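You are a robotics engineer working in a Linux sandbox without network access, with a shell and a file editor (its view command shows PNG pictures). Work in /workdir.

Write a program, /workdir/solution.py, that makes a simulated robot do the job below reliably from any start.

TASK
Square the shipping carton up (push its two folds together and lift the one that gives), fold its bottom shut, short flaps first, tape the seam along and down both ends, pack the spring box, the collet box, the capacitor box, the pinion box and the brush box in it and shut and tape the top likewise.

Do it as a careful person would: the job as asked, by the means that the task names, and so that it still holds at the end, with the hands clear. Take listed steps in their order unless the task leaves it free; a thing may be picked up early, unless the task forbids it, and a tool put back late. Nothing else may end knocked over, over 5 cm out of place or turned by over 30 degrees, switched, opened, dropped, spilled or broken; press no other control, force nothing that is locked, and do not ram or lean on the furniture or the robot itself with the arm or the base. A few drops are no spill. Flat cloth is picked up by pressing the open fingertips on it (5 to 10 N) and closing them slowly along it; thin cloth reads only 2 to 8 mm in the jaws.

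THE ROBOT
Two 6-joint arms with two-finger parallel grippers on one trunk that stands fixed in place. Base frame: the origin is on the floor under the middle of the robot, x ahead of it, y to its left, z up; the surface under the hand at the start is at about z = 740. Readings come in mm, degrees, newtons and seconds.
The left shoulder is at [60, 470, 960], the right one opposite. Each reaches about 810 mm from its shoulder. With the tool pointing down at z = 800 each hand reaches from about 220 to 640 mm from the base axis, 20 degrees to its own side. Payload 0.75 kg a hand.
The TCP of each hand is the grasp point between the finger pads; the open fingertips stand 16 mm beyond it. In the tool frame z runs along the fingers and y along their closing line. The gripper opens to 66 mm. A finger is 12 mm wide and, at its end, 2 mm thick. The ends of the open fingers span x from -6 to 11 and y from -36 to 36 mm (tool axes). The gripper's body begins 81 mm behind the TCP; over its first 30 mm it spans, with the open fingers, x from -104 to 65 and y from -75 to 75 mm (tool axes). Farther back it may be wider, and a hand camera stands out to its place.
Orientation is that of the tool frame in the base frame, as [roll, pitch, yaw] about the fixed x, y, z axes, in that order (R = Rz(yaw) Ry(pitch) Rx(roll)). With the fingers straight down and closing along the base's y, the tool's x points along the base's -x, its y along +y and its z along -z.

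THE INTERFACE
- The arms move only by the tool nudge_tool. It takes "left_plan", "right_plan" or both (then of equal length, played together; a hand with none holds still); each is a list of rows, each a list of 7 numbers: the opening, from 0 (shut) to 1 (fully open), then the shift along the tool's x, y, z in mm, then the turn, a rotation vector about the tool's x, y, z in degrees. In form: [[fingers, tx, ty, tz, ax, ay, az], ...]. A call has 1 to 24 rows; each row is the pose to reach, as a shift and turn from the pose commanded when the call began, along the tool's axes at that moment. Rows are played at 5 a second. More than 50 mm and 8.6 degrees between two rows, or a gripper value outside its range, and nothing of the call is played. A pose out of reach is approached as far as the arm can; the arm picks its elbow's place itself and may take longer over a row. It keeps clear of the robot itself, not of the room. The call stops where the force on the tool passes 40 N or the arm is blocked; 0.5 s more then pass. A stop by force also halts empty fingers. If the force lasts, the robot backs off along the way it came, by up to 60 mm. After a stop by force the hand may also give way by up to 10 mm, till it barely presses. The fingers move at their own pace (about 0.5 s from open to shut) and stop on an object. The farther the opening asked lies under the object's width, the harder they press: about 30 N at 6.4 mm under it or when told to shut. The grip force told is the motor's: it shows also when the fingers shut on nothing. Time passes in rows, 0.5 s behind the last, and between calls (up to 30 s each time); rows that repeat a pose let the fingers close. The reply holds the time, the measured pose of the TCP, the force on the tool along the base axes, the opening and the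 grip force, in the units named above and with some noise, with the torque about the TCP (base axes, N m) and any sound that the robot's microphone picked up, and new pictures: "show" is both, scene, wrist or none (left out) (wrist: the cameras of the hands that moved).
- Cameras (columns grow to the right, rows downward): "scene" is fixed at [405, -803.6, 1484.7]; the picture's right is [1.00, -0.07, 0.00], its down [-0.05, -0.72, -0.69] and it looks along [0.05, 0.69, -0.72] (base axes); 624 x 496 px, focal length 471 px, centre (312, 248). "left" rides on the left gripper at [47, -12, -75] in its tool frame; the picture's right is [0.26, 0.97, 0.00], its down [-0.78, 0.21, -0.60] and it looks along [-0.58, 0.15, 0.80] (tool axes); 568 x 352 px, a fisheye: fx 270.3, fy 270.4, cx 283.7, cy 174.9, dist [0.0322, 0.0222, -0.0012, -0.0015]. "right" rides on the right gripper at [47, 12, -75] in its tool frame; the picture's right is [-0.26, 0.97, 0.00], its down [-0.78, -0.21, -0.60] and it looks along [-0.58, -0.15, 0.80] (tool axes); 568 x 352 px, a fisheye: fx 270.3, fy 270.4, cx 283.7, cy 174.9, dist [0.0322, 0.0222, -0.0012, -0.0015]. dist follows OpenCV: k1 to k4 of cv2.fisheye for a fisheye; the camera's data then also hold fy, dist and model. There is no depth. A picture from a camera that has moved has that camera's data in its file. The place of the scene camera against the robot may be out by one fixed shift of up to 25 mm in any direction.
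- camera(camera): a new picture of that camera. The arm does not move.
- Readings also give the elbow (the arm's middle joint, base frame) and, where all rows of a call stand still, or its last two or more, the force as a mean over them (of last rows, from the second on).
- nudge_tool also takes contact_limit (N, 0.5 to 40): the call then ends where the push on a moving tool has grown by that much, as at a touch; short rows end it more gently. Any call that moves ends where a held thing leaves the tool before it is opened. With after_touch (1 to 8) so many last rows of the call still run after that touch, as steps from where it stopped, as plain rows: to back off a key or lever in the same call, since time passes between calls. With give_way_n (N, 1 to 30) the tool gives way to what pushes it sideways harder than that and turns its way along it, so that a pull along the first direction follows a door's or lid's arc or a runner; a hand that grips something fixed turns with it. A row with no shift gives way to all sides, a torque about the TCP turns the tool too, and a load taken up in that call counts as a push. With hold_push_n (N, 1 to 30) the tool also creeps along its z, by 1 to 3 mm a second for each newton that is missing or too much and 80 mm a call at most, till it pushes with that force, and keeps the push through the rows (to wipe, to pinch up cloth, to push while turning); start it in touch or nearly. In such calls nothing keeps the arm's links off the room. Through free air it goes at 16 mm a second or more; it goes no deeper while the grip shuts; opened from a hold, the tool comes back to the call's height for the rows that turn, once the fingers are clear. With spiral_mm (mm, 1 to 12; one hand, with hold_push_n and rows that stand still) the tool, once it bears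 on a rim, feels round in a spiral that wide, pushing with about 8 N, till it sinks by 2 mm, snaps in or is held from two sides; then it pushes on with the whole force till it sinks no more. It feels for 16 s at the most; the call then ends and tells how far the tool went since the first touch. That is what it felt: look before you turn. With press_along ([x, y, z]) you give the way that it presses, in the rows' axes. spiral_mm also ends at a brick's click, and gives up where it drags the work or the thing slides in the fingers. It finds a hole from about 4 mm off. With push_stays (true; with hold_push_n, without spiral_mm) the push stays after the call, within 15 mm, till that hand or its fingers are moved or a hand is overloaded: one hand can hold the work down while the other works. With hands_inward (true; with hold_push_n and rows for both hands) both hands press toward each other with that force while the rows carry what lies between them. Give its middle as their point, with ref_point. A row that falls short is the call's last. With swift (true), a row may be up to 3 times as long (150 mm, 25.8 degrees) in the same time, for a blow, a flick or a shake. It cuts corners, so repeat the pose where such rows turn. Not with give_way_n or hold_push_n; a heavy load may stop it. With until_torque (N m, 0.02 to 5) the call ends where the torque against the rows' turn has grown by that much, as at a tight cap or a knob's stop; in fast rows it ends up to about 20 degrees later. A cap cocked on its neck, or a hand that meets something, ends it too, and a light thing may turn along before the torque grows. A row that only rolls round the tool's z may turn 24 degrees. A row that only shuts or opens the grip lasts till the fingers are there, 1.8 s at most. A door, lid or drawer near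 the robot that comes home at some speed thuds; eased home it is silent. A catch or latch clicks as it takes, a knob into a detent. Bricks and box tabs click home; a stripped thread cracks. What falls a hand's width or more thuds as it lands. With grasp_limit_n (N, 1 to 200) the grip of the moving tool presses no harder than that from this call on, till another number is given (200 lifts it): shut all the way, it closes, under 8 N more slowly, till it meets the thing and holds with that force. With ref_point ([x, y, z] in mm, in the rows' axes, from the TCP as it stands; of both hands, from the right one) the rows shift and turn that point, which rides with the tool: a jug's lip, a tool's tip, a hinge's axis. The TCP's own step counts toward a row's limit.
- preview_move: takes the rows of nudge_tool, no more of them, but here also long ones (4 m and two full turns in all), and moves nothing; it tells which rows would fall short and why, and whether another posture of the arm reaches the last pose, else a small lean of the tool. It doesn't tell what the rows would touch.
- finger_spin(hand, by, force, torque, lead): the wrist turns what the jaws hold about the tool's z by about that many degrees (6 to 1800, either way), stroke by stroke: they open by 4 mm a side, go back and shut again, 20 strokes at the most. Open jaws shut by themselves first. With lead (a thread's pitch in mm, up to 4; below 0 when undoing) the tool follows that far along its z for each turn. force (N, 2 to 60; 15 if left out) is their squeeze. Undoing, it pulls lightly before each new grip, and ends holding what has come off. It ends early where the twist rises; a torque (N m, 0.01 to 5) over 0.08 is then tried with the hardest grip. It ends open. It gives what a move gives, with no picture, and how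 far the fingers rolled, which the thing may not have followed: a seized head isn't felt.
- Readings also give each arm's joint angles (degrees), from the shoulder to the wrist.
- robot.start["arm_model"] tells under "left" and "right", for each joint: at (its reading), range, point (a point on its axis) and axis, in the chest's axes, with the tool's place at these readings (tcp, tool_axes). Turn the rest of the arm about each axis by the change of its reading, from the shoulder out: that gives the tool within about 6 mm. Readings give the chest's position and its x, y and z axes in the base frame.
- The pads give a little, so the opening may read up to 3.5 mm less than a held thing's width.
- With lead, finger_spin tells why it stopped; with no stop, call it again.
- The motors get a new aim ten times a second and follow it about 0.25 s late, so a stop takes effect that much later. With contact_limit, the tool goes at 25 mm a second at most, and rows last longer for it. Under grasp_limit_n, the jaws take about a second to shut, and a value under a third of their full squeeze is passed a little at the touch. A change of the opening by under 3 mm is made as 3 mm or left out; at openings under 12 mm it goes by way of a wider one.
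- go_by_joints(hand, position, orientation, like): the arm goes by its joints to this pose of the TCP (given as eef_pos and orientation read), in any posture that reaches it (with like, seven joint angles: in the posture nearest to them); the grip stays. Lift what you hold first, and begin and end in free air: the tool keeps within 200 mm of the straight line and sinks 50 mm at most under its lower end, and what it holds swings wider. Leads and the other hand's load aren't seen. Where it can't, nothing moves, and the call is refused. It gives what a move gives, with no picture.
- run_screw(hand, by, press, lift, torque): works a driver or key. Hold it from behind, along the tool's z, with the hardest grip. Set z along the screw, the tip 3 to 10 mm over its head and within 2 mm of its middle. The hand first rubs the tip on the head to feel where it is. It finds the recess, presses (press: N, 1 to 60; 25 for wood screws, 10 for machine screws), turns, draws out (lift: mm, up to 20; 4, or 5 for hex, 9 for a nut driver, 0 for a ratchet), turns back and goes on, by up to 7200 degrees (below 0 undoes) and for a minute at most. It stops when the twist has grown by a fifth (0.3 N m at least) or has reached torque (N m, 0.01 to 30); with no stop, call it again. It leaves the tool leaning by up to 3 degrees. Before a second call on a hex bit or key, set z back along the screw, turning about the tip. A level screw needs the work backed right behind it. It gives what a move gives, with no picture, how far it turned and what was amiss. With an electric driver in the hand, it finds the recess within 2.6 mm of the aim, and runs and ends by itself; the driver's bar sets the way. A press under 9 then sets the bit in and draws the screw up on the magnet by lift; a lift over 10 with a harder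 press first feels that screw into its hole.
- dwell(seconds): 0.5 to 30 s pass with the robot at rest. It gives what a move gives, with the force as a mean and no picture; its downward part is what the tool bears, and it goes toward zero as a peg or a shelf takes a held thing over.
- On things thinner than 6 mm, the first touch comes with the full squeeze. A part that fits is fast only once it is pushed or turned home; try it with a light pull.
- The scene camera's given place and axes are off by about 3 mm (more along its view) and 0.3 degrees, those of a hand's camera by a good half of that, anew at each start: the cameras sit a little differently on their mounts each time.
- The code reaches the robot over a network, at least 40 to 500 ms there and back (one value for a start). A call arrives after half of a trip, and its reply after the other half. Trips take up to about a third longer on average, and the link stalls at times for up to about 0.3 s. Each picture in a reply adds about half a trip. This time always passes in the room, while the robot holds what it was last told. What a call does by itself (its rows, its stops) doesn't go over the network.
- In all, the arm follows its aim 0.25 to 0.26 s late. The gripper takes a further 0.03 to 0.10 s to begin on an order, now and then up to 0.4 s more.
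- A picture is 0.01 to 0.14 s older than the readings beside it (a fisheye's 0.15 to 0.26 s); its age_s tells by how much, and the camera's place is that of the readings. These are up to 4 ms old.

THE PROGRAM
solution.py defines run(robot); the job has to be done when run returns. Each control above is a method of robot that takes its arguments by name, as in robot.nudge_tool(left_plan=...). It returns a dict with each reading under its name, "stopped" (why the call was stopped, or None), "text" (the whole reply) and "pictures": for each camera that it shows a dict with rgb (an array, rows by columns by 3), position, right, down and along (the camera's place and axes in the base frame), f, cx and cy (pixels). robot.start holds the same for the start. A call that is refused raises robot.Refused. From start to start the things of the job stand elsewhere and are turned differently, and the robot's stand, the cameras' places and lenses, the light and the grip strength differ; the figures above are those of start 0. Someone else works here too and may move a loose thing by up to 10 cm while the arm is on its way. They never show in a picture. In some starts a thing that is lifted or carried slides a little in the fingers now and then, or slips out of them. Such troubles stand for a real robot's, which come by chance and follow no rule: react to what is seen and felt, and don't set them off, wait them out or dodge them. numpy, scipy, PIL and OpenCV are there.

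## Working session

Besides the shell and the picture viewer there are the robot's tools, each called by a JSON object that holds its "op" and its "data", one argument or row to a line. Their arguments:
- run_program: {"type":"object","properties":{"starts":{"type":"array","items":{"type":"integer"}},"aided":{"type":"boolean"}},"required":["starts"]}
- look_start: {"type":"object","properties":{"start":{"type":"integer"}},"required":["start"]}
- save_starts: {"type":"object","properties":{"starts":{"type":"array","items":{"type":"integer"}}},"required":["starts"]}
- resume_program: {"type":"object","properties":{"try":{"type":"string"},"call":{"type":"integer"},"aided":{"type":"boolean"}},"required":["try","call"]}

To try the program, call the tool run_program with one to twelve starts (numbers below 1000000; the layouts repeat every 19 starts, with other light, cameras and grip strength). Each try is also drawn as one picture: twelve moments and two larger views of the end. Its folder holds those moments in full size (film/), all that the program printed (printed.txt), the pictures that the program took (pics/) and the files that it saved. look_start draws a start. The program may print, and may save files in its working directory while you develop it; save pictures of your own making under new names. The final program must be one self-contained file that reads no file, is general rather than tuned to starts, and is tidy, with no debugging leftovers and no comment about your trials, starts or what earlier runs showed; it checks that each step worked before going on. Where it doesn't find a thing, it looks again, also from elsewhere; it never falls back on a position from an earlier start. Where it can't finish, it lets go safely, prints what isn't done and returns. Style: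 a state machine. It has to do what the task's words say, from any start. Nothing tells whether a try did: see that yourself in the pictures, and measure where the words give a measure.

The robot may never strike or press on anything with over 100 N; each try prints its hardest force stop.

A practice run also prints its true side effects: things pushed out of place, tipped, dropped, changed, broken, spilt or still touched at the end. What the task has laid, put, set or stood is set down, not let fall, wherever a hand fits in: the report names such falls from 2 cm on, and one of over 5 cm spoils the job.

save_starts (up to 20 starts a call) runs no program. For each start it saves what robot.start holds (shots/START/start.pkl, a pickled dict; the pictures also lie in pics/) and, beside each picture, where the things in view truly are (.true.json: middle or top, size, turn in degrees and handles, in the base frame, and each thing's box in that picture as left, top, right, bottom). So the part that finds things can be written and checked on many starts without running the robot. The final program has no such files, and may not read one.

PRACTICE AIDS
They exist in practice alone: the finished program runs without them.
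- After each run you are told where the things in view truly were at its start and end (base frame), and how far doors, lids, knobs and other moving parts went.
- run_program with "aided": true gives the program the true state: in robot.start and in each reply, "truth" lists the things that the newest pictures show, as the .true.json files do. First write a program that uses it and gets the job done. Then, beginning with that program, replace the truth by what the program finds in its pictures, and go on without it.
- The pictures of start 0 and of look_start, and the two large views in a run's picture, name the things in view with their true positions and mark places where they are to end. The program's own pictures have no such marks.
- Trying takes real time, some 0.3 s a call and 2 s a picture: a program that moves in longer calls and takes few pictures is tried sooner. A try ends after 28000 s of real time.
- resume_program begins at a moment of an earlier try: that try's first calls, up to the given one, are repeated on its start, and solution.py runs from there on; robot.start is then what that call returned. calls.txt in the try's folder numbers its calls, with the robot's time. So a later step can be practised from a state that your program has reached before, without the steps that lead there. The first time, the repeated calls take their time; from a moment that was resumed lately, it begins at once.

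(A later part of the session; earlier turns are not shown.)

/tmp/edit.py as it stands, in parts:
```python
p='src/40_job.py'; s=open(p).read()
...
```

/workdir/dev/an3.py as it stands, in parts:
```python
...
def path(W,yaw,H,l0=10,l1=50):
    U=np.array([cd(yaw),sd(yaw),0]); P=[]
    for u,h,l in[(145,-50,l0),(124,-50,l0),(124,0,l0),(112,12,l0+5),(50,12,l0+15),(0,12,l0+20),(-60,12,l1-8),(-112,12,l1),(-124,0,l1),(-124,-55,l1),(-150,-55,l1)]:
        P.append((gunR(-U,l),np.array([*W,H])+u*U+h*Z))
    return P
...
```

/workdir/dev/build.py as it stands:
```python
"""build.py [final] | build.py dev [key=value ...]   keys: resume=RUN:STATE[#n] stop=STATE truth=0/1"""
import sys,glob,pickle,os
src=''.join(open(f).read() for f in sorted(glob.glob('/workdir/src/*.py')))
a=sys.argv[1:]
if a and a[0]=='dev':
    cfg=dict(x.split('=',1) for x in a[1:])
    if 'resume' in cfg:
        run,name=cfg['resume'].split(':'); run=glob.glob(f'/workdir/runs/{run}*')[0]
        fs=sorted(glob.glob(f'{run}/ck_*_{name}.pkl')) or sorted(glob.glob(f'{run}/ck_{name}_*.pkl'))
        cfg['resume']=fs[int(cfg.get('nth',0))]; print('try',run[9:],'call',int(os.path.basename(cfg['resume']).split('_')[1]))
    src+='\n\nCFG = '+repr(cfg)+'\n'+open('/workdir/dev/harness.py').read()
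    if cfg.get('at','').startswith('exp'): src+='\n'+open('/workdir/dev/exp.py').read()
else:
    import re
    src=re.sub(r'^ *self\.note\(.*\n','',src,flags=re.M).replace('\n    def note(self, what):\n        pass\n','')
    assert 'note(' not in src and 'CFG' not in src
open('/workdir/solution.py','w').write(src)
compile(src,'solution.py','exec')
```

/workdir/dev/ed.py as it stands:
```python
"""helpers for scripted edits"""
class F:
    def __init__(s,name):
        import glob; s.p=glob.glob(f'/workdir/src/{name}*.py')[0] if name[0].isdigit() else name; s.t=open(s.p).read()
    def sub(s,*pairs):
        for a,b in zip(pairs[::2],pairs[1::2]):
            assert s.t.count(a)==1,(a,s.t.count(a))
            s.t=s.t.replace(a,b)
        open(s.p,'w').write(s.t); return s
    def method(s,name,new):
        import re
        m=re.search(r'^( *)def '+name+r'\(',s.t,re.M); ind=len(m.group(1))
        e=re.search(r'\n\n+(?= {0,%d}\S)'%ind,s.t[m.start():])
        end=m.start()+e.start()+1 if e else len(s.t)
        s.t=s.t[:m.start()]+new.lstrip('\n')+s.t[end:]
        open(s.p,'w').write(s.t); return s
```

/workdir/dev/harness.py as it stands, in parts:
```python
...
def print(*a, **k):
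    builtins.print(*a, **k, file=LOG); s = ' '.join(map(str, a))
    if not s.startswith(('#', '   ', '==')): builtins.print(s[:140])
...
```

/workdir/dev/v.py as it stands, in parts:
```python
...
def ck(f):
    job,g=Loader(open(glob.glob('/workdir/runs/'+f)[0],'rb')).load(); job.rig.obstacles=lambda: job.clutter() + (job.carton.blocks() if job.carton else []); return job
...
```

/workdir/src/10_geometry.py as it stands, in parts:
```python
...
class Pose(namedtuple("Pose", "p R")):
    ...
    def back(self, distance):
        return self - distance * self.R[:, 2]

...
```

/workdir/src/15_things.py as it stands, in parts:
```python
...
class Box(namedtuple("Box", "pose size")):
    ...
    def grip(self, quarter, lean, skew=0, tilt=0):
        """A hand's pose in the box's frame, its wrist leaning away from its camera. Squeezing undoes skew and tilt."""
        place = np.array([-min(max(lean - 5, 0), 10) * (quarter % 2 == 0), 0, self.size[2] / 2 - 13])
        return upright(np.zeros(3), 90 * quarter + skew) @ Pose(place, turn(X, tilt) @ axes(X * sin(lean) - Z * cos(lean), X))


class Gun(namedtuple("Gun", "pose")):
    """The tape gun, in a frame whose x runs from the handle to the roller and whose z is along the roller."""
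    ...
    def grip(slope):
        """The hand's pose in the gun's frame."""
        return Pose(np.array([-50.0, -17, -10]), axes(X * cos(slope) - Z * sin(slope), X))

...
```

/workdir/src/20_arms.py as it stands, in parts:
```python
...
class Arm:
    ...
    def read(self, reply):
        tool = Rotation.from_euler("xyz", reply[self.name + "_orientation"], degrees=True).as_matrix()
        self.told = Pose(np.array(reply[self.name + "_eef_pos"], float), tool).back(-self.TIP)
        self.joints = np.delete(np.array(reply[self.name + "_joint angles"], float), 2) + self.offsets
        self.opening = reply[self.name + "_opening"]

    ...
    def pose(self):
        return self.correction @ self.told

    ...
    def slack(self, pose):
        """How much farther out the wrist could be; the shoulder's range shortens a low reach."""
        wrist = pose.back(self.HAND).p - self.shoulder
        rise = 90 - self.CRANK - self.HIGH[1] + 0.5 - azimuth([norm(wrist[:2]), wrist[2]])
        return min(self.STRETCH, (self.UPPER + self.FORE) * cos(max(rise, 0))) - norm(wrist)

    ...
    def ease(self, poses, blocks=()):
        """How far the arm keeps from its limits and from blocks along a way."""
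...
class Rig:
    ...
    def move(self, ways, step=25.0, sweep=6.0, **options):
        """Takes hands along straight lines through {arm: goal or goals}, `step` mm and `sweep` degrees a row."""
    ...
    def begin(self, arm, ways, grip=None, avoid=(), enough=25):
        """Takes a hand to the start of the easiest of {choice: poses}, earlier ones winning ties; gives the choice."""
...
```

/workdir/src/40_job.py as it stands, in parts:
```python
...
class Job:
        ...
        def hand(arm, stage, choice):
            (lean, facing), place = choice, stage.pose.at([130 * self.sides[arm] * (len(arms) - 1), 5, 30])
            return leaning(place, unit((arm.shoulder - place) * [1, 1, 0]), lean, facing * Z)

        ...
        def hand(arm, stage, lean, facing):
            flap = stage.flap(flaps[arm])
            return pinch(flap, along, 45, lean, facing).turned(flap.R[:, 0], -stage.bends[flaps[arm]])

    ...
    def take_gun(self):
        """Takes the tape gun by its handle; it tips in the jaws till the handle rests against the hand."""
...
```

View /tmp/v0.png

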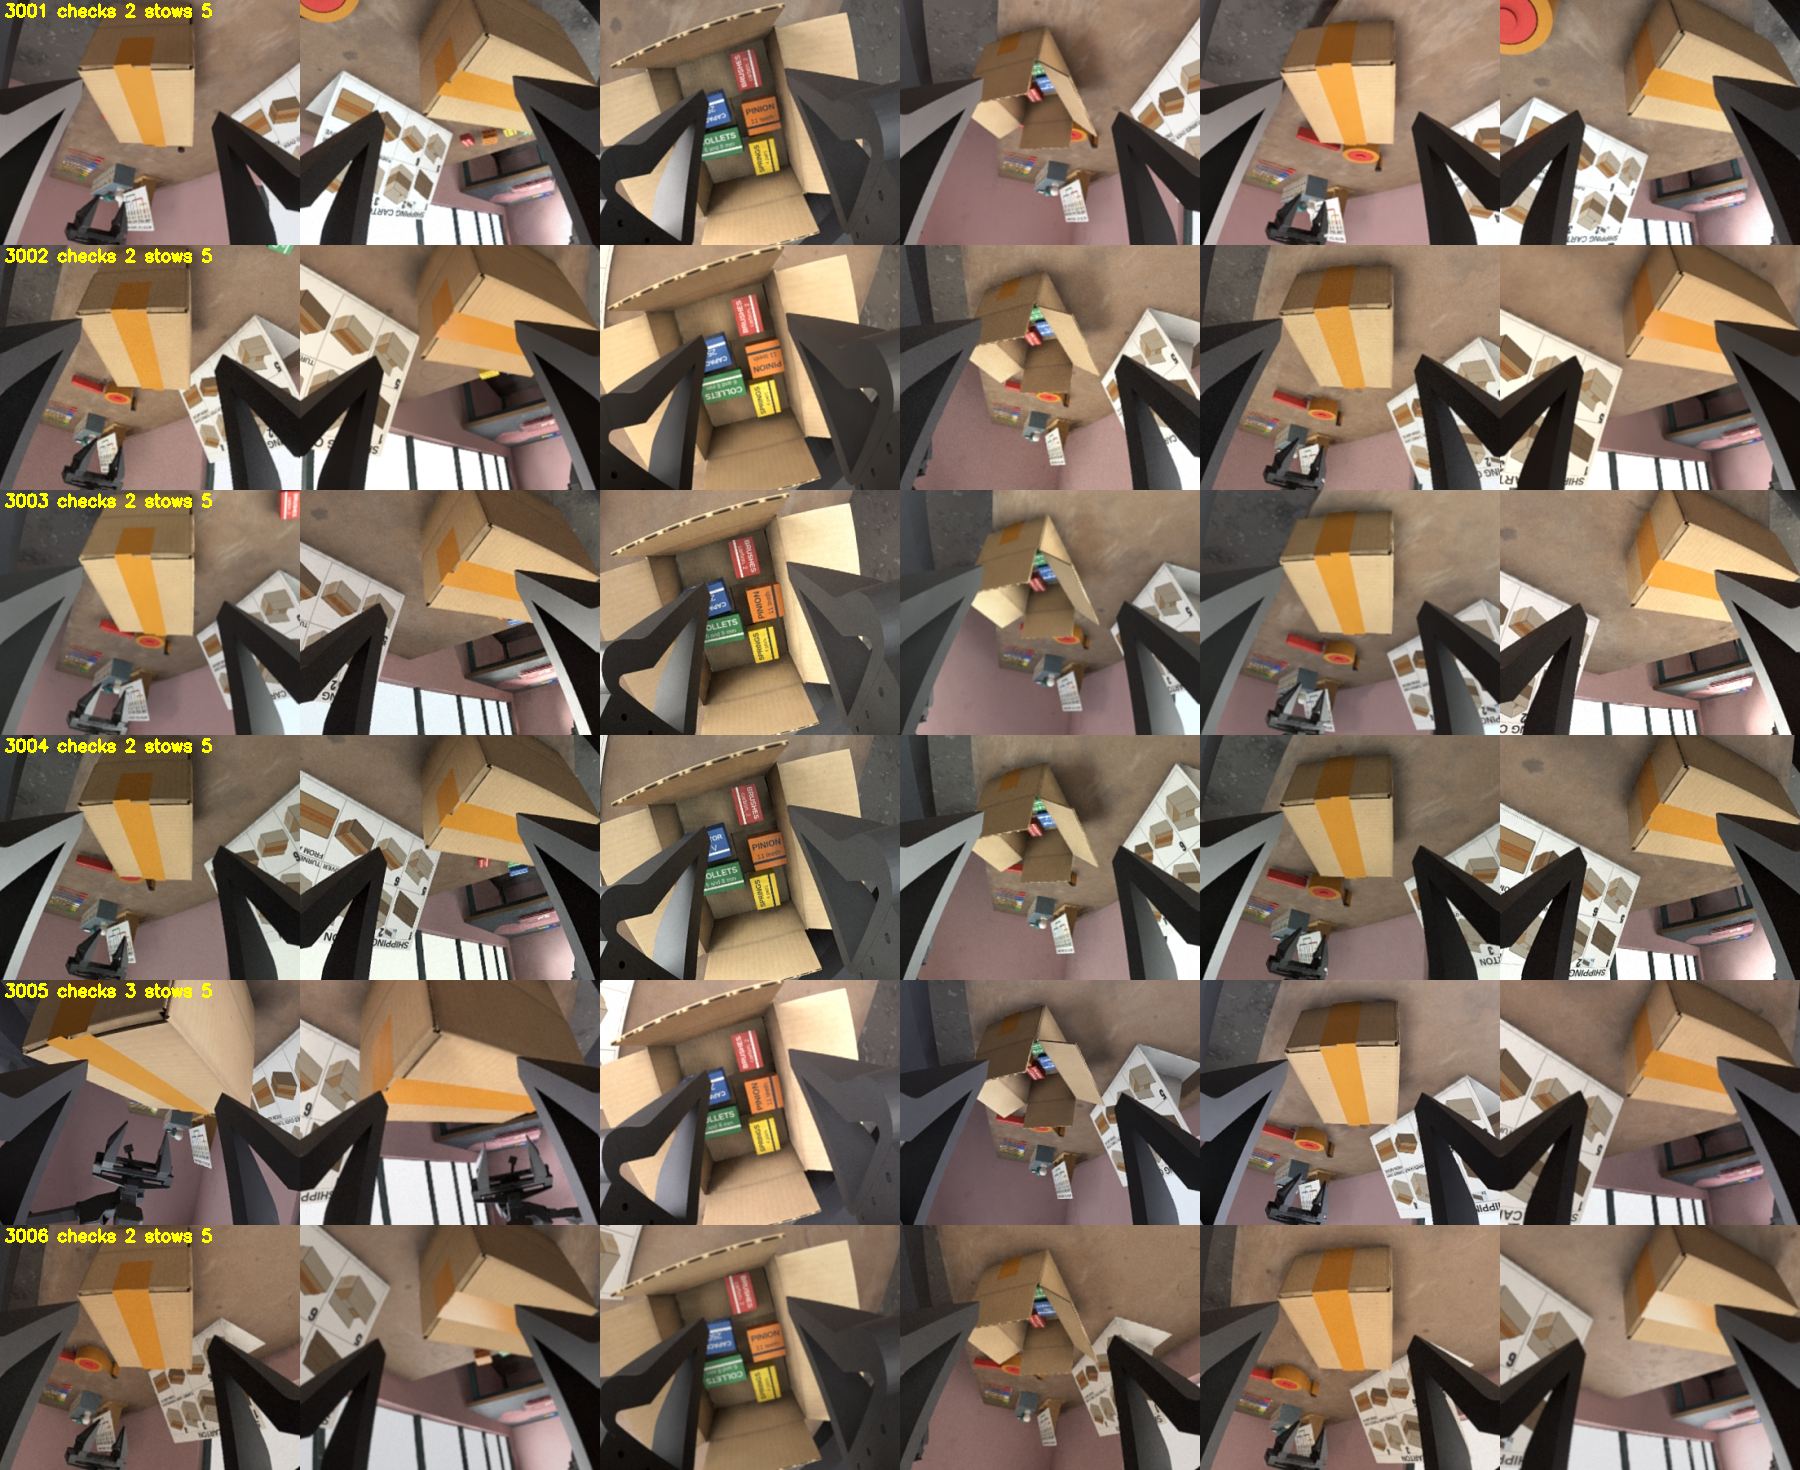

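View /tmp/v1.png

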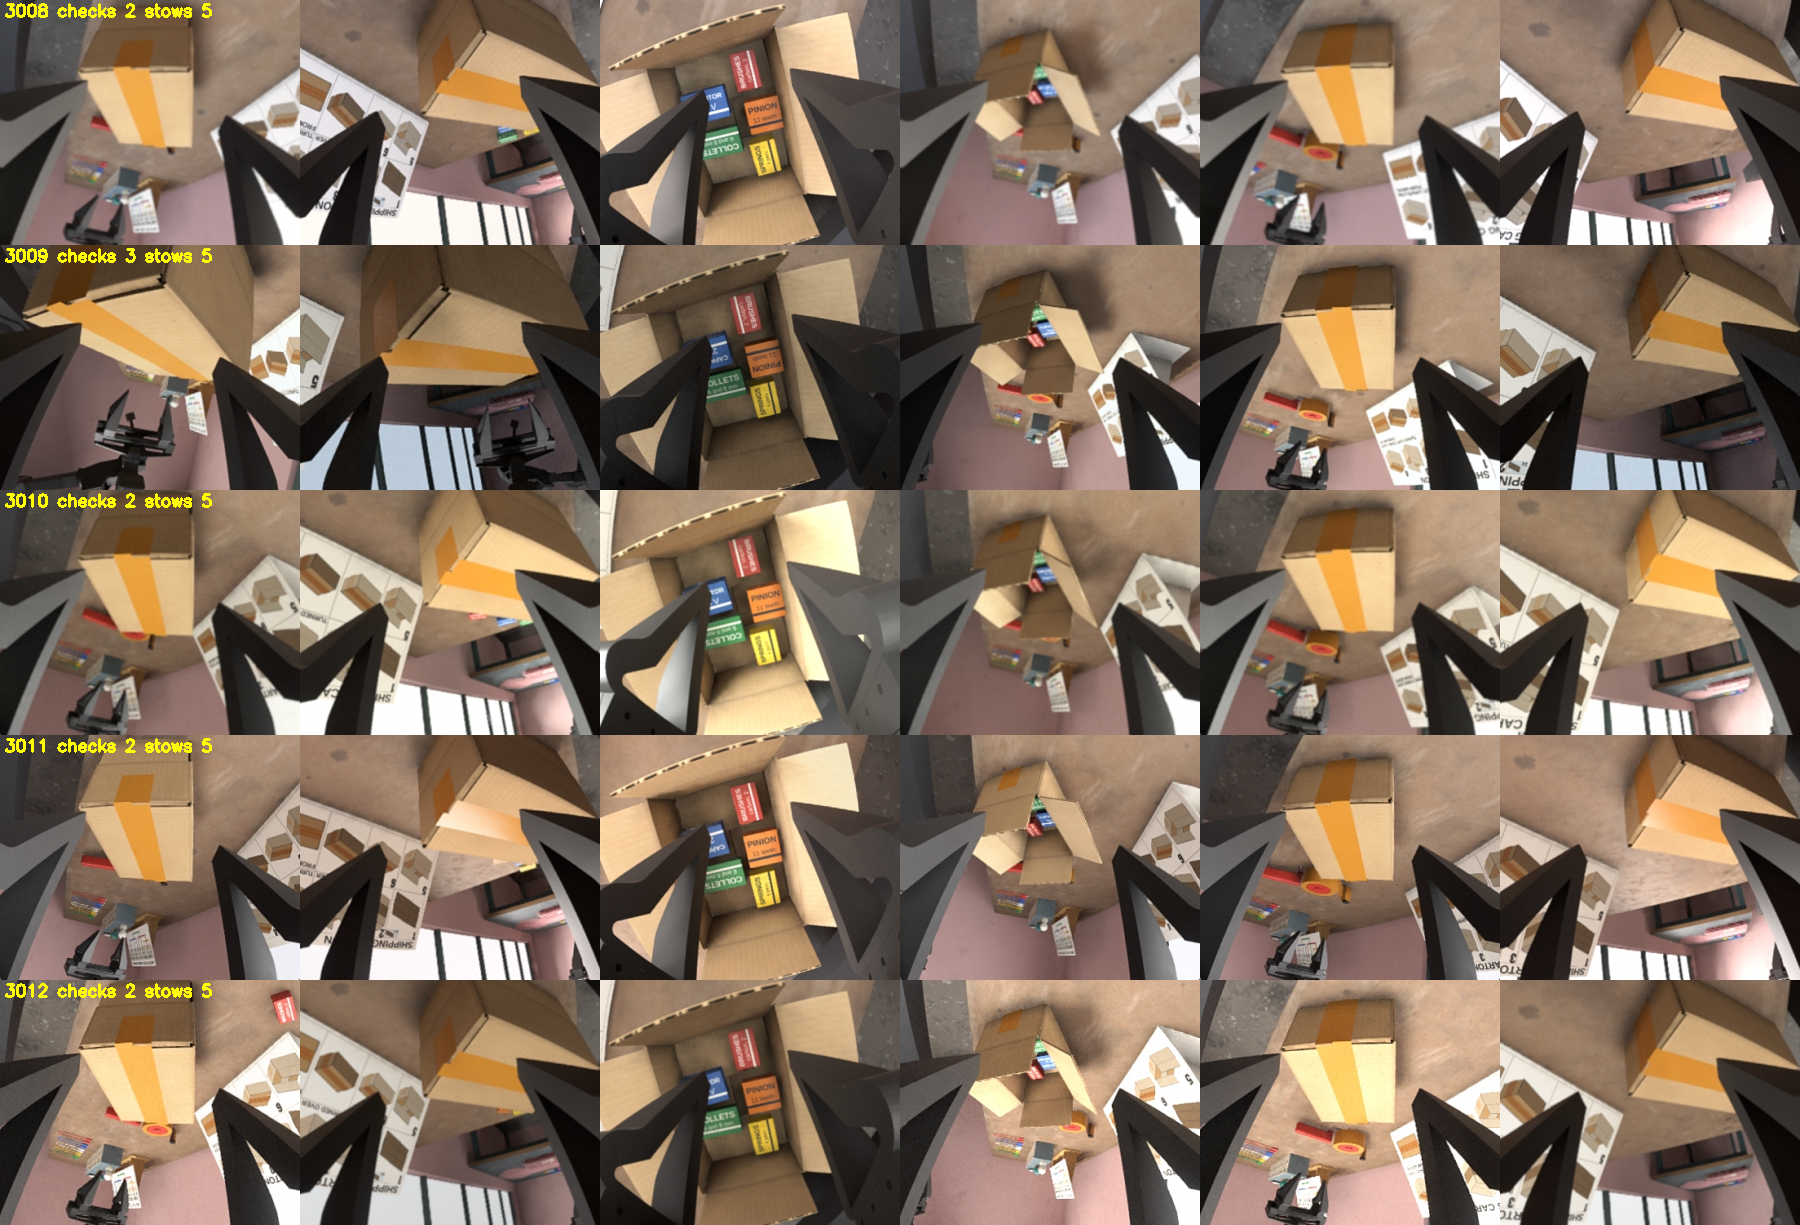

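```bash
cd /workdir; python dev/build.py dev
```

```text
(no output)
```

{"op": "run_program", "data": {
  "starts": [3007,3005],
  "aided": true
}}

```text
start 3007: the program ran to its end; ended at 2123 s after 884 calls; force stops 0; side effects: none; picture: runs/141_start3007/film.png
truly, at the start (base frame, mm): shipping carton middle [411.0, -121.0, 742.0], turned -48.0 degrees; spring box middle [374.0, 194.0, 753.0], turned 61.0 degrees; shipping carton inside top [380.0, -150.0, 818.0], turned -48.0 degrees; collet box middle [292.0, 251.0, 755.0], turned -73.0 degrees; capacitor box middle [305.0, 105.0, 756.0], turned 89.0 degrees; pinion box middle [607.0, 109.0, 758.0], turned -51.0 degrees; brush box middle [522.0, 89.0, 752.0], turned -60.0 degrees; shipping carton back bottom flap middle [448.0, -290.0, 751.0], turned to 0.0 degrees (shut 90.0, open 0.0); shipping carton back wall middle [512.0, -232.0, 751.0], turned to 178.0 degrees (shut 90.0, open 0.0); shipping carton front bottom flap middle [347.0, -179.0, 742.0], turned to 0.0 degrees (shut 90.0, open 0.0); shipping carton left bottom flap middle [326.0, -151.0, 748.0], turned to 0.0 degrees (shut 90.0, open 0.0); shipping carton left top flap middle [448.0, -40.0, 748.0], turned to 0.0 degrees (shut 90.0, open 0.0); shipping carton left wall middle [387.0, -95.0, 748.0], turned to 2.0 degrees (shut 90.0, open 0.0); shipping carton back top flap middle [576.0, -174.0, 751.0], turned to 0.0 degrees (shut 90.0, open 0.0); shipping carton front top flap middle [474.0, -63.0, 742.0], turned to 0.0 degrees (shut 90.0, open 0.0); red tape gun middle [508.0, -457.0, 769.0], turned 22.0 degrees
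truly, at the end (base frame, mm): shipping carton middle [490.0, -101.0, 790.0], turned -43.0 degrees; shipping carton inside top [438.0, -158.0, 748.0], turned -43.0 degrees
truly, parts that move: shipping carton back bottom flap turns from 90 (shut) to 0 (open) degrees: 0 at the start, -6.8 to 90.4 on the way, 90 at the end; shipping carton back wall turns from 90 (shut) to 0 (open) degrees: 178 at the start, 45 to 178 on the way, 91.9 at the end; shipping carton front bottom flap turns from 90 (shut) to 0 (open) degrees: 0 at the start, -1.5 to 90.3 on the way, 90 at the end; shipping carton left bottom flap turns from 90 (shut) to 0 (open) degrees: 0 at the start, -1.3 to 145.3 on the way, 89.7 at the end; shipping carton left top flap turns from 90 (shut) to 0 (open) degrees: 0 at the start, -0.1 to 142.5 on the way, 90 at the end; shipping carton left wall turns from 90 (shut) to 0 (open) degrees: 2 at the start, 2 to 135 on the way, 88.1 at the end; shipping carton back top flap turns from 90 (shut) to 0 (open) degrees: 0 at the start, -100.3 to 90.3 on the way, 90.1 at the end; shipping carton front top flap turns from 90 (shut) to 0 (open) degrees: 0 at the start, -99.9 to 90.3 on the way, 90.3 at the end
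!! STOP 54 stopped in row 7 (left hand): the held thing left the tool; the commanded pose is now the measured one
clear: stopped in row 7 (left hand): the held thing left the tool; the commanded pose is now the measured one
!! STOP 623 stopped in row 5 (right hand): the held thing left the tool; the commanded pose is now the measured one
pack: stopped in row 5 (right hand): the held thing left the tool; the commanded pose is now the measured one
The carton is packed, shut and taped.
end r=1138 cpu=70

start 3005: the program ran to its end; ended at 2075 s after 896 calls; force stops 1, the hardest at 40 N; side effects: none; picture: runs/141_start3005/film.png
truly, at the start (base frame, mm): shipping carton middle [446.0, -96.0, 742.0], turned -85.0 degrees; spring box middle [297.0, 55.0, 753.0], turned -163.0 degrees; shipping carton inside top [404.0, -99.0, 818.0], turned -85.0 degrees; collet box middle [335.0, 126.0, 755.0], turned -10.0 degrees; capacitor box middle [292.0, -123.0, 756.0], turned 103.0 degrees; pinion box middle [427.0, 125.0, 758.0], turned 165.0 degrees; brush box middle [501.0, 120.0, 752.0], turned 69.0 degrees; shipping carton front bottom flap middle [360.0, -103.0, 742.0], turned to 0.0 degrees (shut 90.0, open 0.0); shipping carton left bottom flap middle [361.0, -68.0, 748.0], turned to 0.0 degrees (shut 90.0, open 0.0); shipping carton back bottom flap middle [373.0, -253.0, 751.0], turned to 0.0 degrees (shut 90.0, open 0.0); shipping carton left wall middle [443.0, -61.0, 748.0], turned to 2.0 degrees (shut 90.0, open 0.0); shipping carton right bottom flap middle [380.0, -287.0, 744.0], turned to -0.0 degrees (shut 90.0, open 0.0); shipping carton back wall middle [459.0, -245.0, 751.0], turned to 178.0 degrees (shut 90.0, open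 0.0); shipping carton right wall middle [462.0, -280.0, 744.0], turned to 2.0 degrees (shut 90.0, open 0.0); shipping carton left top flap middle [525.0, -54.0, 748.0], turned to 0.0 degrees (shut 90.0, open 0.0); shipping carton front top flap middle [532.0, -88.0, 742.0], turned to 0.0 degrees (shut 90.0, open 0.0)
truly, at the end (base frame, mm): shipping carton middle [488.0, -107.0, 790.0], turned -42.0 degrees; shipping carton inside top [437.0, -164.0, 748.0], turned -42.0 degrees
truly, parts that move: shipping carton front bottom flap turns from 90 (shut) to 0 (open) degrees: 0 at the start, -2.1 to 90.3 on the way, 90 at the end; shipping carton left bottom flap turns from 90 (shut) to 0 (open) degrees: 0 at the start, -3.6 to 145.2 on the way, 89.7 at the end; shipping carton back bottom flap turns from 90 (shut) to 0 (open) degrees: 0 at the start, -14.6 to 90.4 on the way, 90 at the end; shipping carton left wall turns from 90 (shut) to 0 (open) degrees: 2 at the start, 2 to 135 on the way, 88 at the end; shipping carton right bottom flap turns from 90 (shut) to 0 (open) degrees: -0 at the start, -3.9 to 142.7 on the way, 89.7 at the end; shipping carton back wall turns from 90 (shut) to 0 (open) degrees: 178 at the start, 45 to 178 on the way, 92 at the end; shipping carton right wall turns from 90 (shut) to 0 (open) degrees: 2 at the start, 2 to 135 on the way, 88 at the end; shipping carton left top flap turns from 90 (shut) to 0 (open) degrees: 0 at the start, -4.7 to 142.5 on the way, 90 at the end
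!! STOP 722 stopped in row 4 (right hand): the force on the tool passed its limit at 40 N (the readings are from after the stop); the comman
fold_long: stopped in row 4 (right hand): the force on the tool passed its limit at 40 N (the readings are from after the stop); the command
The carton is packed, shut and taped.
end r=1163 cpu=89
```

```bash
cd /workdir; cp keep/final_140.py solution.py; grep -B14 -A12 "!! STOP 722" runs/141_start3005/log.txt | cut -c1-190; sed -n '/    def fold_long(/,/^    def splay/p' src/40_job.py; grep -E "^\(72[0-2]," runs/141_start3005/plays.txt | python -c "
import sys
for l in sys.stdin:
    t=eval(l); print(t[0],t[2],t[3],t[4],[round(v) for v in t[5]],[round(v) for v in t[9]],[round(v) for v in t[8]])"
```

```text
== #702 t=1634 r=928 fold_long
#705 [(-42, 38), (15, 32)] l[ 1 -3  4]o0 r[1 0 1]o0 C[ 431 -176  790] y-47 t0 w93 b91/-65/86/-61
   locate 0.96 d[ 1 -1  0] y-0 w1 b-2/1/0/-2  C[ 431 -176  790] y-47 t0 w93 b91/-65/86/-61 
#711 [0. 0.] l[-1  0  1]o0 r[ 0 -1 -1]o0 C[ 430 -178  790] y-46 t0 w93 b91/-59/86/-62
#712 [-0.2  0.1] l[-7 -3  0]o0 r[3 0 2]o0 C[ 430 -178  790] y-46 t0 w93 b91/-41/86/-48
#713 [-1.7 -0.3] l[-9 -3 -5]o0 r[3 0 3]o0 C[ 429 -179  790] y-45 t0 w93 b91/-30/86/-34
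#714 [-2.  -0.8] l[-10  -4  -8]o0 r[2 0 2]o0 C[ 429 -179  790] y-45 t0 w93 b90/-16/86/-21
#715 [-2.  -1.1] l[-6 -1 -7]o0 r[ 1 -1  0]o0 C[ 429 -179  790] y-45 t0 w93 b90/-4/86/-7
#716 [-2.  -1.2] l[-4  1 -7]o0 r[ 2 -1  2]o0 C[ 424 -183  790] y-43 t0 w93 b88/4/86/14
#717 [-2.  -1.3] l[-9 -3 -8]o0 r[ 2 -1  0]o0 C[ 416 -193  790] y-40 t0 w92 b88/11/87/37
#718 [-2.  -1.4] l[-24 -10  -9]o0 r[ 3  1 -1]o0 C[ 406 -204  790] y-35 t0 w92 b88/29/88/7
#719 [-2.  -1.9] l[-18  -6  -9]o0 r[ 0  0 -3]o0 C[ 405 -206  790] y-34 t0 w92 b88/37/88/6
#720 [-2. -2.] l[-15  -5  -3]o0 r[-1 -2 -4]o0 C[ 405 -206  790] y-34 t0 w92 b88/52/89/6
#721 [-2. -2.] l[-3  0  5]o0 r[-1 -8 -1]o0 C[ 411 -202  790] y-36 t0 w92 b88/62/89/11
!! STOP 722 stopped in row 4 (right hand): the force on the tool passed its limit at 40 N (the readings are from after the stop); the commanded pose is now the measured one
fold_long: stopped in row 4 (right hand): the force on the tool passed its limit at 40 N (the readings are from after the stop); the commanded pose is now the measured one
   carton 0.98 d[ 0 -3  0] y0 w-0 b-1/-1/-2/0  C[ 412 -212  790] y-36 t0 w92 b88/12/86/6 4s
== #737 t=1707 r=964 place
   locate 0.94 d[-2 -2  0] y0 w-0 b-3/-1/-8/1  C[ 412 -212  790] y-36 t0 w92 b88/12/86/6 
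#741 (3, 0, 0, 0, 1) r[-1 -1  1]o66 C[ 412 -212  790] y-36 t0 w92 b88/12/86/6
#742 around r[0 0 1]o66 
#744 pinched r[0 0 0]o2 
#745 carried r[-2 -2  0]o2 C[ 443 -161  790] y-45 t0 w92 b88/12/86/6
   carton 0.98 d[ 0 -2  0] y0 w-0 b-0/-1/-1/-0  C[ 443 -161  790] y-45 t0 w92 b88/12/86/6 3s
== #753 t=1742 r=983 fold_long
#756 [(-42, 38), (15, 32)] l[-1 -1  5]o0 r[0 0 0]o0 
   locate 0.96 d[ 0 -1  0] y0 w-0 b-3/-1/-1/0  C[ 443 -161  790] y-45 t0 w92 b88/12/86/6 
    def fold_long(self):
        """Pushes the long flaps down; they spring back to a gable."""
        self.push_long(1, 90.0)

    def shove(self, target):
        """Slides the shut carton over the table, caged at two opposite corners between open fingers."""
        rig, carton = self.rig, self.carton

        def hand(arm, stage, choice, away=0.0):
            side, (lean, facing) = self.sides[arm], choice
            outward = side * stage.pose.R @ heading(-45)
            place = stage.corner(side, -side) + (away - 23) * outward + 12 * Z
            return Goal(leaning(place, outward, lean, facing * Z), 1.0, -2.5 * outward * (away == 0))

        def way(arm, choice):
            poses = [hand(arm, stage, choice, away).pose for stage, away in stages]
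            return [poses[0] + 70 * Z] + poses

        stages = [(carton, 22), (carton, 0), (target, 0), (target, 25)]
        choices = list(itertools.product((40, 32, 25, 48), (-1, 1)))
        chosen = {arm: rig.begin(arm, {c: way(arm, c) for c in choices}, 1.0, self.clutter(), enough=15) for arm in rig.arms}
        self.note(list(chosen.values()))
        self.confirm(*rig.arms)
        self.expect(target)
        for stage, away in stages:
            rig.move({arm: hand(arm, stage, chosen[arm], away) for arm in rig.arms}, step=8, sweep=3)
            self.note(away)
        rig.move({arm: arm.target + 80 * Z for arm in rig.arms})
        self.done()

    def swing(self):
        """Turns the carton so that both hands reach its ends."""
        self.shove(self.at_turning())

    def turn_over(self):
        """Squeezes the carton's ends between both hands and lays it on its side, the open flaps toward the robot."""
        rig, carton, pivot = self.rig, self.carton, np.array([0, -25.0, 2])
        lying = carton.pose @ Pose(np.zeros(3), turn(X, -90))
        lying = lying + (TABLE + Carton.WIDTH / 2 + Carton.BOARD - lying.p[2]) * Z + 20 * carton.pose.R[:, 1]
        start, end = carton.pose.at(pivot), lying.at(pivot)
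        stages = [(start, 0), (start + 45 * Z, 0), (start + 45 * Z, 45), (end + 30 * Z, 90), (end + 2 * Z, 90)]

        def hand(arm, stage, choice, away=0.0):
            """Fingertips grip a wall only while they stand nearly square to it."""
            (place, roll), (dip, swing, facing) = stage, choice
            outward = self.sides[arm] * carton.pose.R[:, 0]
            pose = leaning(place + (Carton.LENGTH / 2 + Carton.BOARD + 1 + away) * outward, turn(Z, -swing) @ outward, 90 - dip)
            return pose.rolled(facing + self.sides[arm] * roll)

        def way(arm, choice):
            touch = hand(arm, stages[0], choice, 22)
            return [touch + 100 * Z, touch] + [hand(arm, stage, choice) for stage in stages]

        def goals(stages, force, away=0.0):
            return {arm: [Goal(hand(arm, stage, chosen[arm], away), push=-force * side * carton.pose.R[:, 0]) for stage in stages]
                    for arm, side in self.sides.items()}

        choices = [(*slant, facing) for slant in ((8, 0), (8, 8), (13, 0), (13, 8)) for facing in range(-180, 180, 45)]
        chosen = {arm: rig.begin(arm, {c: way(arm, c) for c in choices}, 0.0, self.clutter(), enough=15) for arm in rig.arms}
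        self.note(list(chosen.values()))
        self.confirm(*rig.arms)
        self.expect(Carton(lying @ Pose(np.zeros(3), turn(X, 180)), 180 - carton.shear, (0.0,) * 4 + (90.0,) * 4))
        rig.move(goals(stages[:1], 0, 22))
        rig.settle(rig.arms)
        rig.move(goals(stages[:1], 0), step=6)
        rig.move(goals(stages[:1], 11), step=6)
        self.note("squeezed")
        for stage in stages[1:]:
            rig.move(goals([stage], 11), step=10, sweep=5)
            self.note(stage[1:])
        rig.move(goals(stages[-1:], 0, 25), step=6)
        rig.move({arm: arm.target + 120 * Z for arm in rig.arms})
        self.done()

    # ---- the tape

    def hold_gun(self, hold):
        """Notes how the hand lies in the gun's frame, or that it has let go."""
        arm, self.gun_hold = self.right, hold
        if hold is None:
            arm.load, arm.contact, arm.cargo = None, np.zeros(3), np.zeros((0, 4))
        else:
            arm.load, arm.contact = (Gun.WEIGHT, hold.local([20, 0, 0])), hold.local(Gun.ROLLER)
            arm.cargo = np.column_stack([hold.local(Gun.BALLS[:, :3]), Gun.BALLS[:, 3]])

    def gun_misplaced(self):
        return self.gun_home is not None and astray(self.gun, self.gun_home, 35, 20)

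    def spot_gun(self, guess):
        """Finds the tape gun on the table with the camera of the hand above it."""
        handle, share = self.eyes.locate(self.eyes.views("right"), "handle", Handle(guess.pose), self.clutter(but="gun"), 56)
        self.gun = Gun(handle.pose) if share >= self.eyes.PLAIN else None

    def take_gun(self):
        """Takes the tape gun by its handle; it tips in the jaws till the handle rests against the hand."""
        rig, arm, known = self.rig, self.right, self.gun
        hand = known.pose @ Gun.grip(72)
        rig.begin(arm, {0: [hand.back(100), hand, hand + 190 * Z]}, 1.0)
        misplaced = self.gun_misplaced()
        self.spot_gun(known)
        if self.gun is None or astray(self.gun, known, 30, 12):
            self.gun_home = self.gun_home if misplaced else None
            raise Setback("the tape gun is not where it was")
        self.gun_home = self.gun_home or self.gun
        hand, self.gun = self.gun.pose @ Gun.grip(72), None
        rig.move({arm: hand.back(50)})
        rig.settle([arm])
        rig.move({arm: hand}, step=12)
        rig.settle([arm])
        rig.jaws({arm: 0.0}, 8, grasp_limit_n=max(22 - 3 * self.tries["take_gun"], 12))
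        self.note("gripped")
        if not 16 < arm.opening < 28:
            raise Setback("the fingers have missed the tape gun's handle")
        self.hold_gun(Gun.grip(34) + 5 * X)
        rig.move({arm: hand + 190 * Z}, step=10)
        rig.jaws({arm: 0.0}, grasp_limit_n=200)

    def roller(self, place, lean, push=NO_PUSH):
        """The goal that brings the gun's roller to a place in the lid's frame."""
        lid = self.carton.lid
        attitude = lid.R @ axes(-Y, X * sin(lean) - Z * cos(lean))
        gun = Pose(lid.at(place + self.seam_shift) - attitude @ Gun.ROLLER, attitude)
        return Goal(gun @ self.gun_hold, 0.0, lid.R @ push)

    def land(self, place, normal, lean, force):
        """Sets the roller on a face with a force, and notes where the face is felt."""
        rig, arm = self.rig, self.right
        rig.move({arm: self.roller(place + 20 * normal, lean)}, step=12)
        rig.settle([arm])
        rig.move({arm: self.roller(place + 3 * normal, lean)}, step=5)
        self.note("near")
        for _ in range(4):
            rig.move({arm: self.roller(place, lean, -force * normal)}, step=5)
            short = (arm.pose.at(arm.contact) - arm.target.at(arm.contact)) @ self.carton.lid.R @ normal
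            self.seam_shift += short * normal
            self.note(("land", round(short)))
            if abs(self.seam_shift @ normal) > 36:
                raise Setback("the roller does not meet the carton")
            if abs(short) < 2.5:
                return

    def stroke(self, start, end, normal, lean, overrun=0):
        """Rolls tape on between two places on a face; where the tape is not heard to run, it tries beside that."""
        rig, arm = self.rig, self.right
        places = np.linspace(start, end, int(norm(np.subtract(end, start)) / 40) + 2) + Gun.ROLLER_RADIUS * normal
        onward, done, middle = unit(places[1] - places[0]), 0, self.seam_shift[1]
        self.seam_shift[0] = 0
        for aside, force in ((0, 7), (0, 9), (14, 8), (-14, 8)):
            self.seam_shift[1], done = middle + aside, max(done - 1, 0)
            self.land(places[done], normal, lean, force)
            self.note(("pressed", self.seam_shift.round()))
            for place in places[done + 1:]:
                rips = rig.rips
                rig.move({arm: self.roller(place, lean, onward - force * normal)}, step=5)
                self.note("rolled")
                if rig.rips == rips:
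                    break
                done += 1
            else:
                place = place + overrun * onward
                for pull in (1, 3, 5, 8):
                    rig.move({arm: self.roller(place, lean, pull * onward - force * normal)}, step=5)
                    self.note("overrun")
                    if (arm.target.at(arm.contact) - arm.pose.at(arm.contact)) @ self.carton.lid.R @ onward < 8:
                        break
            rig.move({arm: self.roller(place + 20 * normal, lean)}, step=8)
            if done == len(places) - 1:
                return
        raise Setback("the tape does not take")

    def hold_lid(self, way, force):
        """Presses the long flaps flat with the left hand."""
        self.rig.move({self.left: way[:-1] + [Goal(way[-1], push=-force * Z)]}, step=9)
        self.note("held")
        if abs(self.left.pose.p[2] - way[-1].p[2] - 5) > 15:
            raise Setback("the flaps do not lie flat under the hand")

    def tape(self):
        """Rolls one strip up the far end, along the seam and down the near end, while the left hand holds the flaps."""
        rig, left, right, lid = self.rig, self.left, self.right, self.carton.lid
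        end, self.seam_shift = Carton.LENGTH / 2 + Carton.BOARD, np.zeros(3)
        way = [self.roller(*goal) for goal in (([end + 40, 0, 75], 8), ([end + 30, 0, -55], 8), ([0, 0, 12], 12),
                                               ([-end, 0, 12], 12), ([-end - 30, 0, -55], 55))]
        rig.begin(right, {0: [goal.pose for goal in way]})
        self.peer(left, lid.at([-210, -10, 165]), right.pose.at(right.contact / 2))
        hold, share = self.eyes.held_gun(self.eyes.views("scene", "left"), self.gun_hold, self.carton.blocks())
        if share >= self.eyes.FAINT - 0.1:
            self.hold_gun(hold)
        if self.gun_hold.angle_to(Gun.grip(34)) > 16:
            self.put_gun()
            raise Setback("the tape gun has not tipped against the hand")
        press = leaning(lid.at([-65, 0, 0]), lid.R @ heading(150), 45)
        edges = [self.carton.flap(flap).at([0, 0, Carton.FLAP]) for flap in (Carton.LEFT, Carton.RIGHT)]
        astride = press + (lid.local(edges)[:, 1].mean() - 5) * lid.R[:, 1]
        rig.begin(left, {0: [astride + 95 * Z, press]}, 1.0)
        self.confirm(left)
        self.expect(self.carton.bent(range(4), 90.0))
        self.fresh_tape = True
        rig.move({left: astride + 62 * Z}, step=12)
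        rig.settle([left])
        self.hold_lid([Goal(astride + 35 * Z, push=-7 * Z), press], 20)
        shut, share = self.eyes.refine(self.eyes.views("scene"), "carton", self.guesses[0], self.covers())
        if share >= self.eyes.FAINT:
            self.carton = self.carton.moved(shut.pose)
            self.expect(shut)
        self.stroke([end, 0, -49], [end, 0, -18], X, 8, overrun=24)
        rig.move({right: self.roller([end + 25, 0, 32], 10)}, step=12)
        self.stroke([end - 20, 3, 0], [5, 4, 0], Z, 12)
        aside = leaning(self.carton.lid.at([-10, 56, 0]), lid.R @ heading(135), 45)
        self.hold_lid([press + 25 * Z, Goal(aside + 25 * Z, 0.0), aside], 20)
        self.stroke([20, 4, 0], [18 - end, 5, 0], Z, 12, overrun=20)
        rig.move({right: self.roller([-end - 38, 0, 32], 55)}, step=12, sweep=4)
        self.stroke([-end, 0, -18], [-end, 0, -38], -X, 55, overrun=5)
        self.seam_shift = np.zeros(3)
        rig.move({right: [self.roller([-end - 50, 0, 25], 50), self.roller([-end - 90, 0, 70], 30)]}, step=12)
        self.note("cut")
        rig.move({left: aside + 100 * Z})
        self.done()

    def put_gun(self):
        """Lays the tape gun down where it was found."""
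        rig, arm = self.rig, self.right
        down = self.gun_home.pose @ Gun.grip(72)
        self.park(self.left)
        rig.begin(arm, {0: [down + 190 * Z, down]})
        rig.move({arm: down + 3 * Z}, step=8)
        self.note("down")
        self.hold_gun(None)
        self.gun = self.gun_home
        rig.move({arm: down}, step=5)
        rig.jaws({arm: 0.8})
        rig.move({arm: down.back(110)}, step=15)
        self.spot_gun(self.gun_home)

    def check_tape(self):
        """Looks whether the tape runs all along the seam and down both ends; if not, from lower down too, as it may glare."""
        shut, views, self.fresh_tape = self.carton.bent(range(4), 90.0), [], False
        for left, right in (([-300, 90, 200], [225, -160, 165]), ([-270, 130, 130], [215, -170, 100])):
            self.peer(self.left, shut.lid.at(left), shut.lid.at([-80, 0, 0]))
            self.peer(self.right, shut.lid.at(right), shut.lid.at([95, 0, 0]))
            views += self.eyes.views("scene", "left", "right")
            if self.eyes.tape_is_whole(views, shut, 50 if self.tries["check_tape"] < 3 else 30):
                self.carton, self.taped = shut, self.taped + 1
                return self.tries.clear()
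        self.expect()
        raise Setback("the tape is not whole")

    def note(self, what):
        pass


def run(robot):
    Job(robot).run()
720 left True False [51, 57, 45, 42, 43, -6] [52, 58, 45, 42, 44, -5] [-2, -2, -6]
720 right True False [32, 10, 120, 44, 27, -141] [32, 11, 120, 43, 27, -140] [2, 2, -6]
721 left True False [52, 58, 45, 43, 41, -7] [52, 58, 45, 43, 42, -7] [-1, -1, -7]
721 right True False [32, 13, 119, 47, 26, -144] [31, 13, 120, 46, 26, -144] [1, 1, -7]
```

```bash
cd /workdir; python - <<'E'
import sys; sys.path.insert(0,'/workdir/dev')
from ed import F
F('40').sub('''        """Takes the tape gun by its handle; it tips in the jaws till the handle rests against the hand."""
''','''        """Takes the tape gun by its handle; it tips about its nose till the handle rests against the hand."""
''','''        hand = known.pose @ Gun.grip(72)
        rig.begin(arm, {0: [hand.back(100), hand, hand + 190 * Z]}, 1.0)
''','''        hand, lift = known.pose @ Gun.grip(72), 190 * Z + 45 * known.pose.R[:, 0]
        rig.begin(arm, {0: [hand.back(100), hand, hand + lift]}, 1.0)
''','''        rig.move({arm: hand + 190 * Z}, step=10)
''','''        rig.move({arm: hand + lift}, step=10)
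''')
E
cat > /tmp/a.py <<'E'
exec(open('/workdir/dev/v.py').read())
seen=set()
for f in sorted(glob.glob('/workdir/runs/1[23][0268]_start*/ck_*take_gun.pkl')+glob.glob('/workdir/runs/123_start*/ck_*take_gun.pkl')):
    n=int(f.split('start')[1].split('/')[0])%19
    if n in seen: continue
    seen.add(n); job=ck(f.split('runs/')[1]); g=job.gun; hand=g.pose@Gun.grip(72); a=job.right
    print(n,g.pose.p[:2].round(),[round(a.ease([hand.back(100),hand,hand+190*Z+d*g.pose.R[:,0]])) for d in (0,45)],[round(a.slack(hand+190*Z+d*g.pose.R[:,0])) for d in (0,45)],end=' | ')
E
python /tmp/a.py
```

```text
7 [ 565. -619.] [21, 21] [133, 98] | 11 [ 656. -526.] [28, 17] [54, 20] | 15 [ 676. -539.] [21, 14] [52, 11] | 6 [ 563. -441.] [13, 13] [164, 125] | 8 [ 580. -515.] [12, 10] [152, 112] | 9 [ 523. -473.] [16, 16] [180, 147] | 10 [ 663. -506.] [16, 13] [69, 29] | 12 [ 681. -634.] [19, 6] [28, -12] | 13 [ 557. -546.] [18, 18] [147, 111] | 14 [ 541. -462.] [17, 17] [167, 133] | 0 [ 601. -599.] [23, 22] [107, 69] | 16 [ 642. -544.] [17, 15] [83, 43] | 17 [ 570. -517.] [22, 22] [136, 103] | 18 [ 615. -380.] [9, 8] [115, 74] | 1 [ 650. -518.] [23, 20] [78, 38] | 2 [ 567. -501.] [18, 18] [146, 110] | 3 [ 546. -610.] [22, 22] [137, 105] | 4 [ 469. -607.] [19, 19] [192, 167] | 5 [ 505. -464.] [11, 11] [203, 168] | 
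```

```bash
cd /workdir && cmp solution.py keep/final_140.py && echo same && diff -r src keep/src_140; ls keep | tail -20
```

```text
same
diff -r src/40_job.py keep/src_140/40_job.py
917c917
<         """Takes the tape gun by its handle; it tips about its nose till the handle rests against the hand."""
---
>         """Takes the tape gun by its handle; it tips in the jaws till the handle rests against the hand."""
919,920c919,920
<         hand, lift = known.pose @ Gun.grip(72), 190 * Z + 45 * known.pose.R[:, 0]
<         rig.begin(arm, {0: [hand.back(100), hand, hand + lift]}, 1.0)
---
>         hand = known.pose @ Gun.grip(72)
>         rig.begin(arm, {0: [hand.back(100), hand, hand + 190 * Z]}, 1.0)
937c937
<         rig.move({arm: hand + lift}, step=10)
---
>         rig.move({arm: hand + 190 * Z}, step=10)
exp_old.py
final_114.py
final_140.py
src_111
src_112
src_113
src_115
src_120
src_122
src_129
src_136
src_140
```

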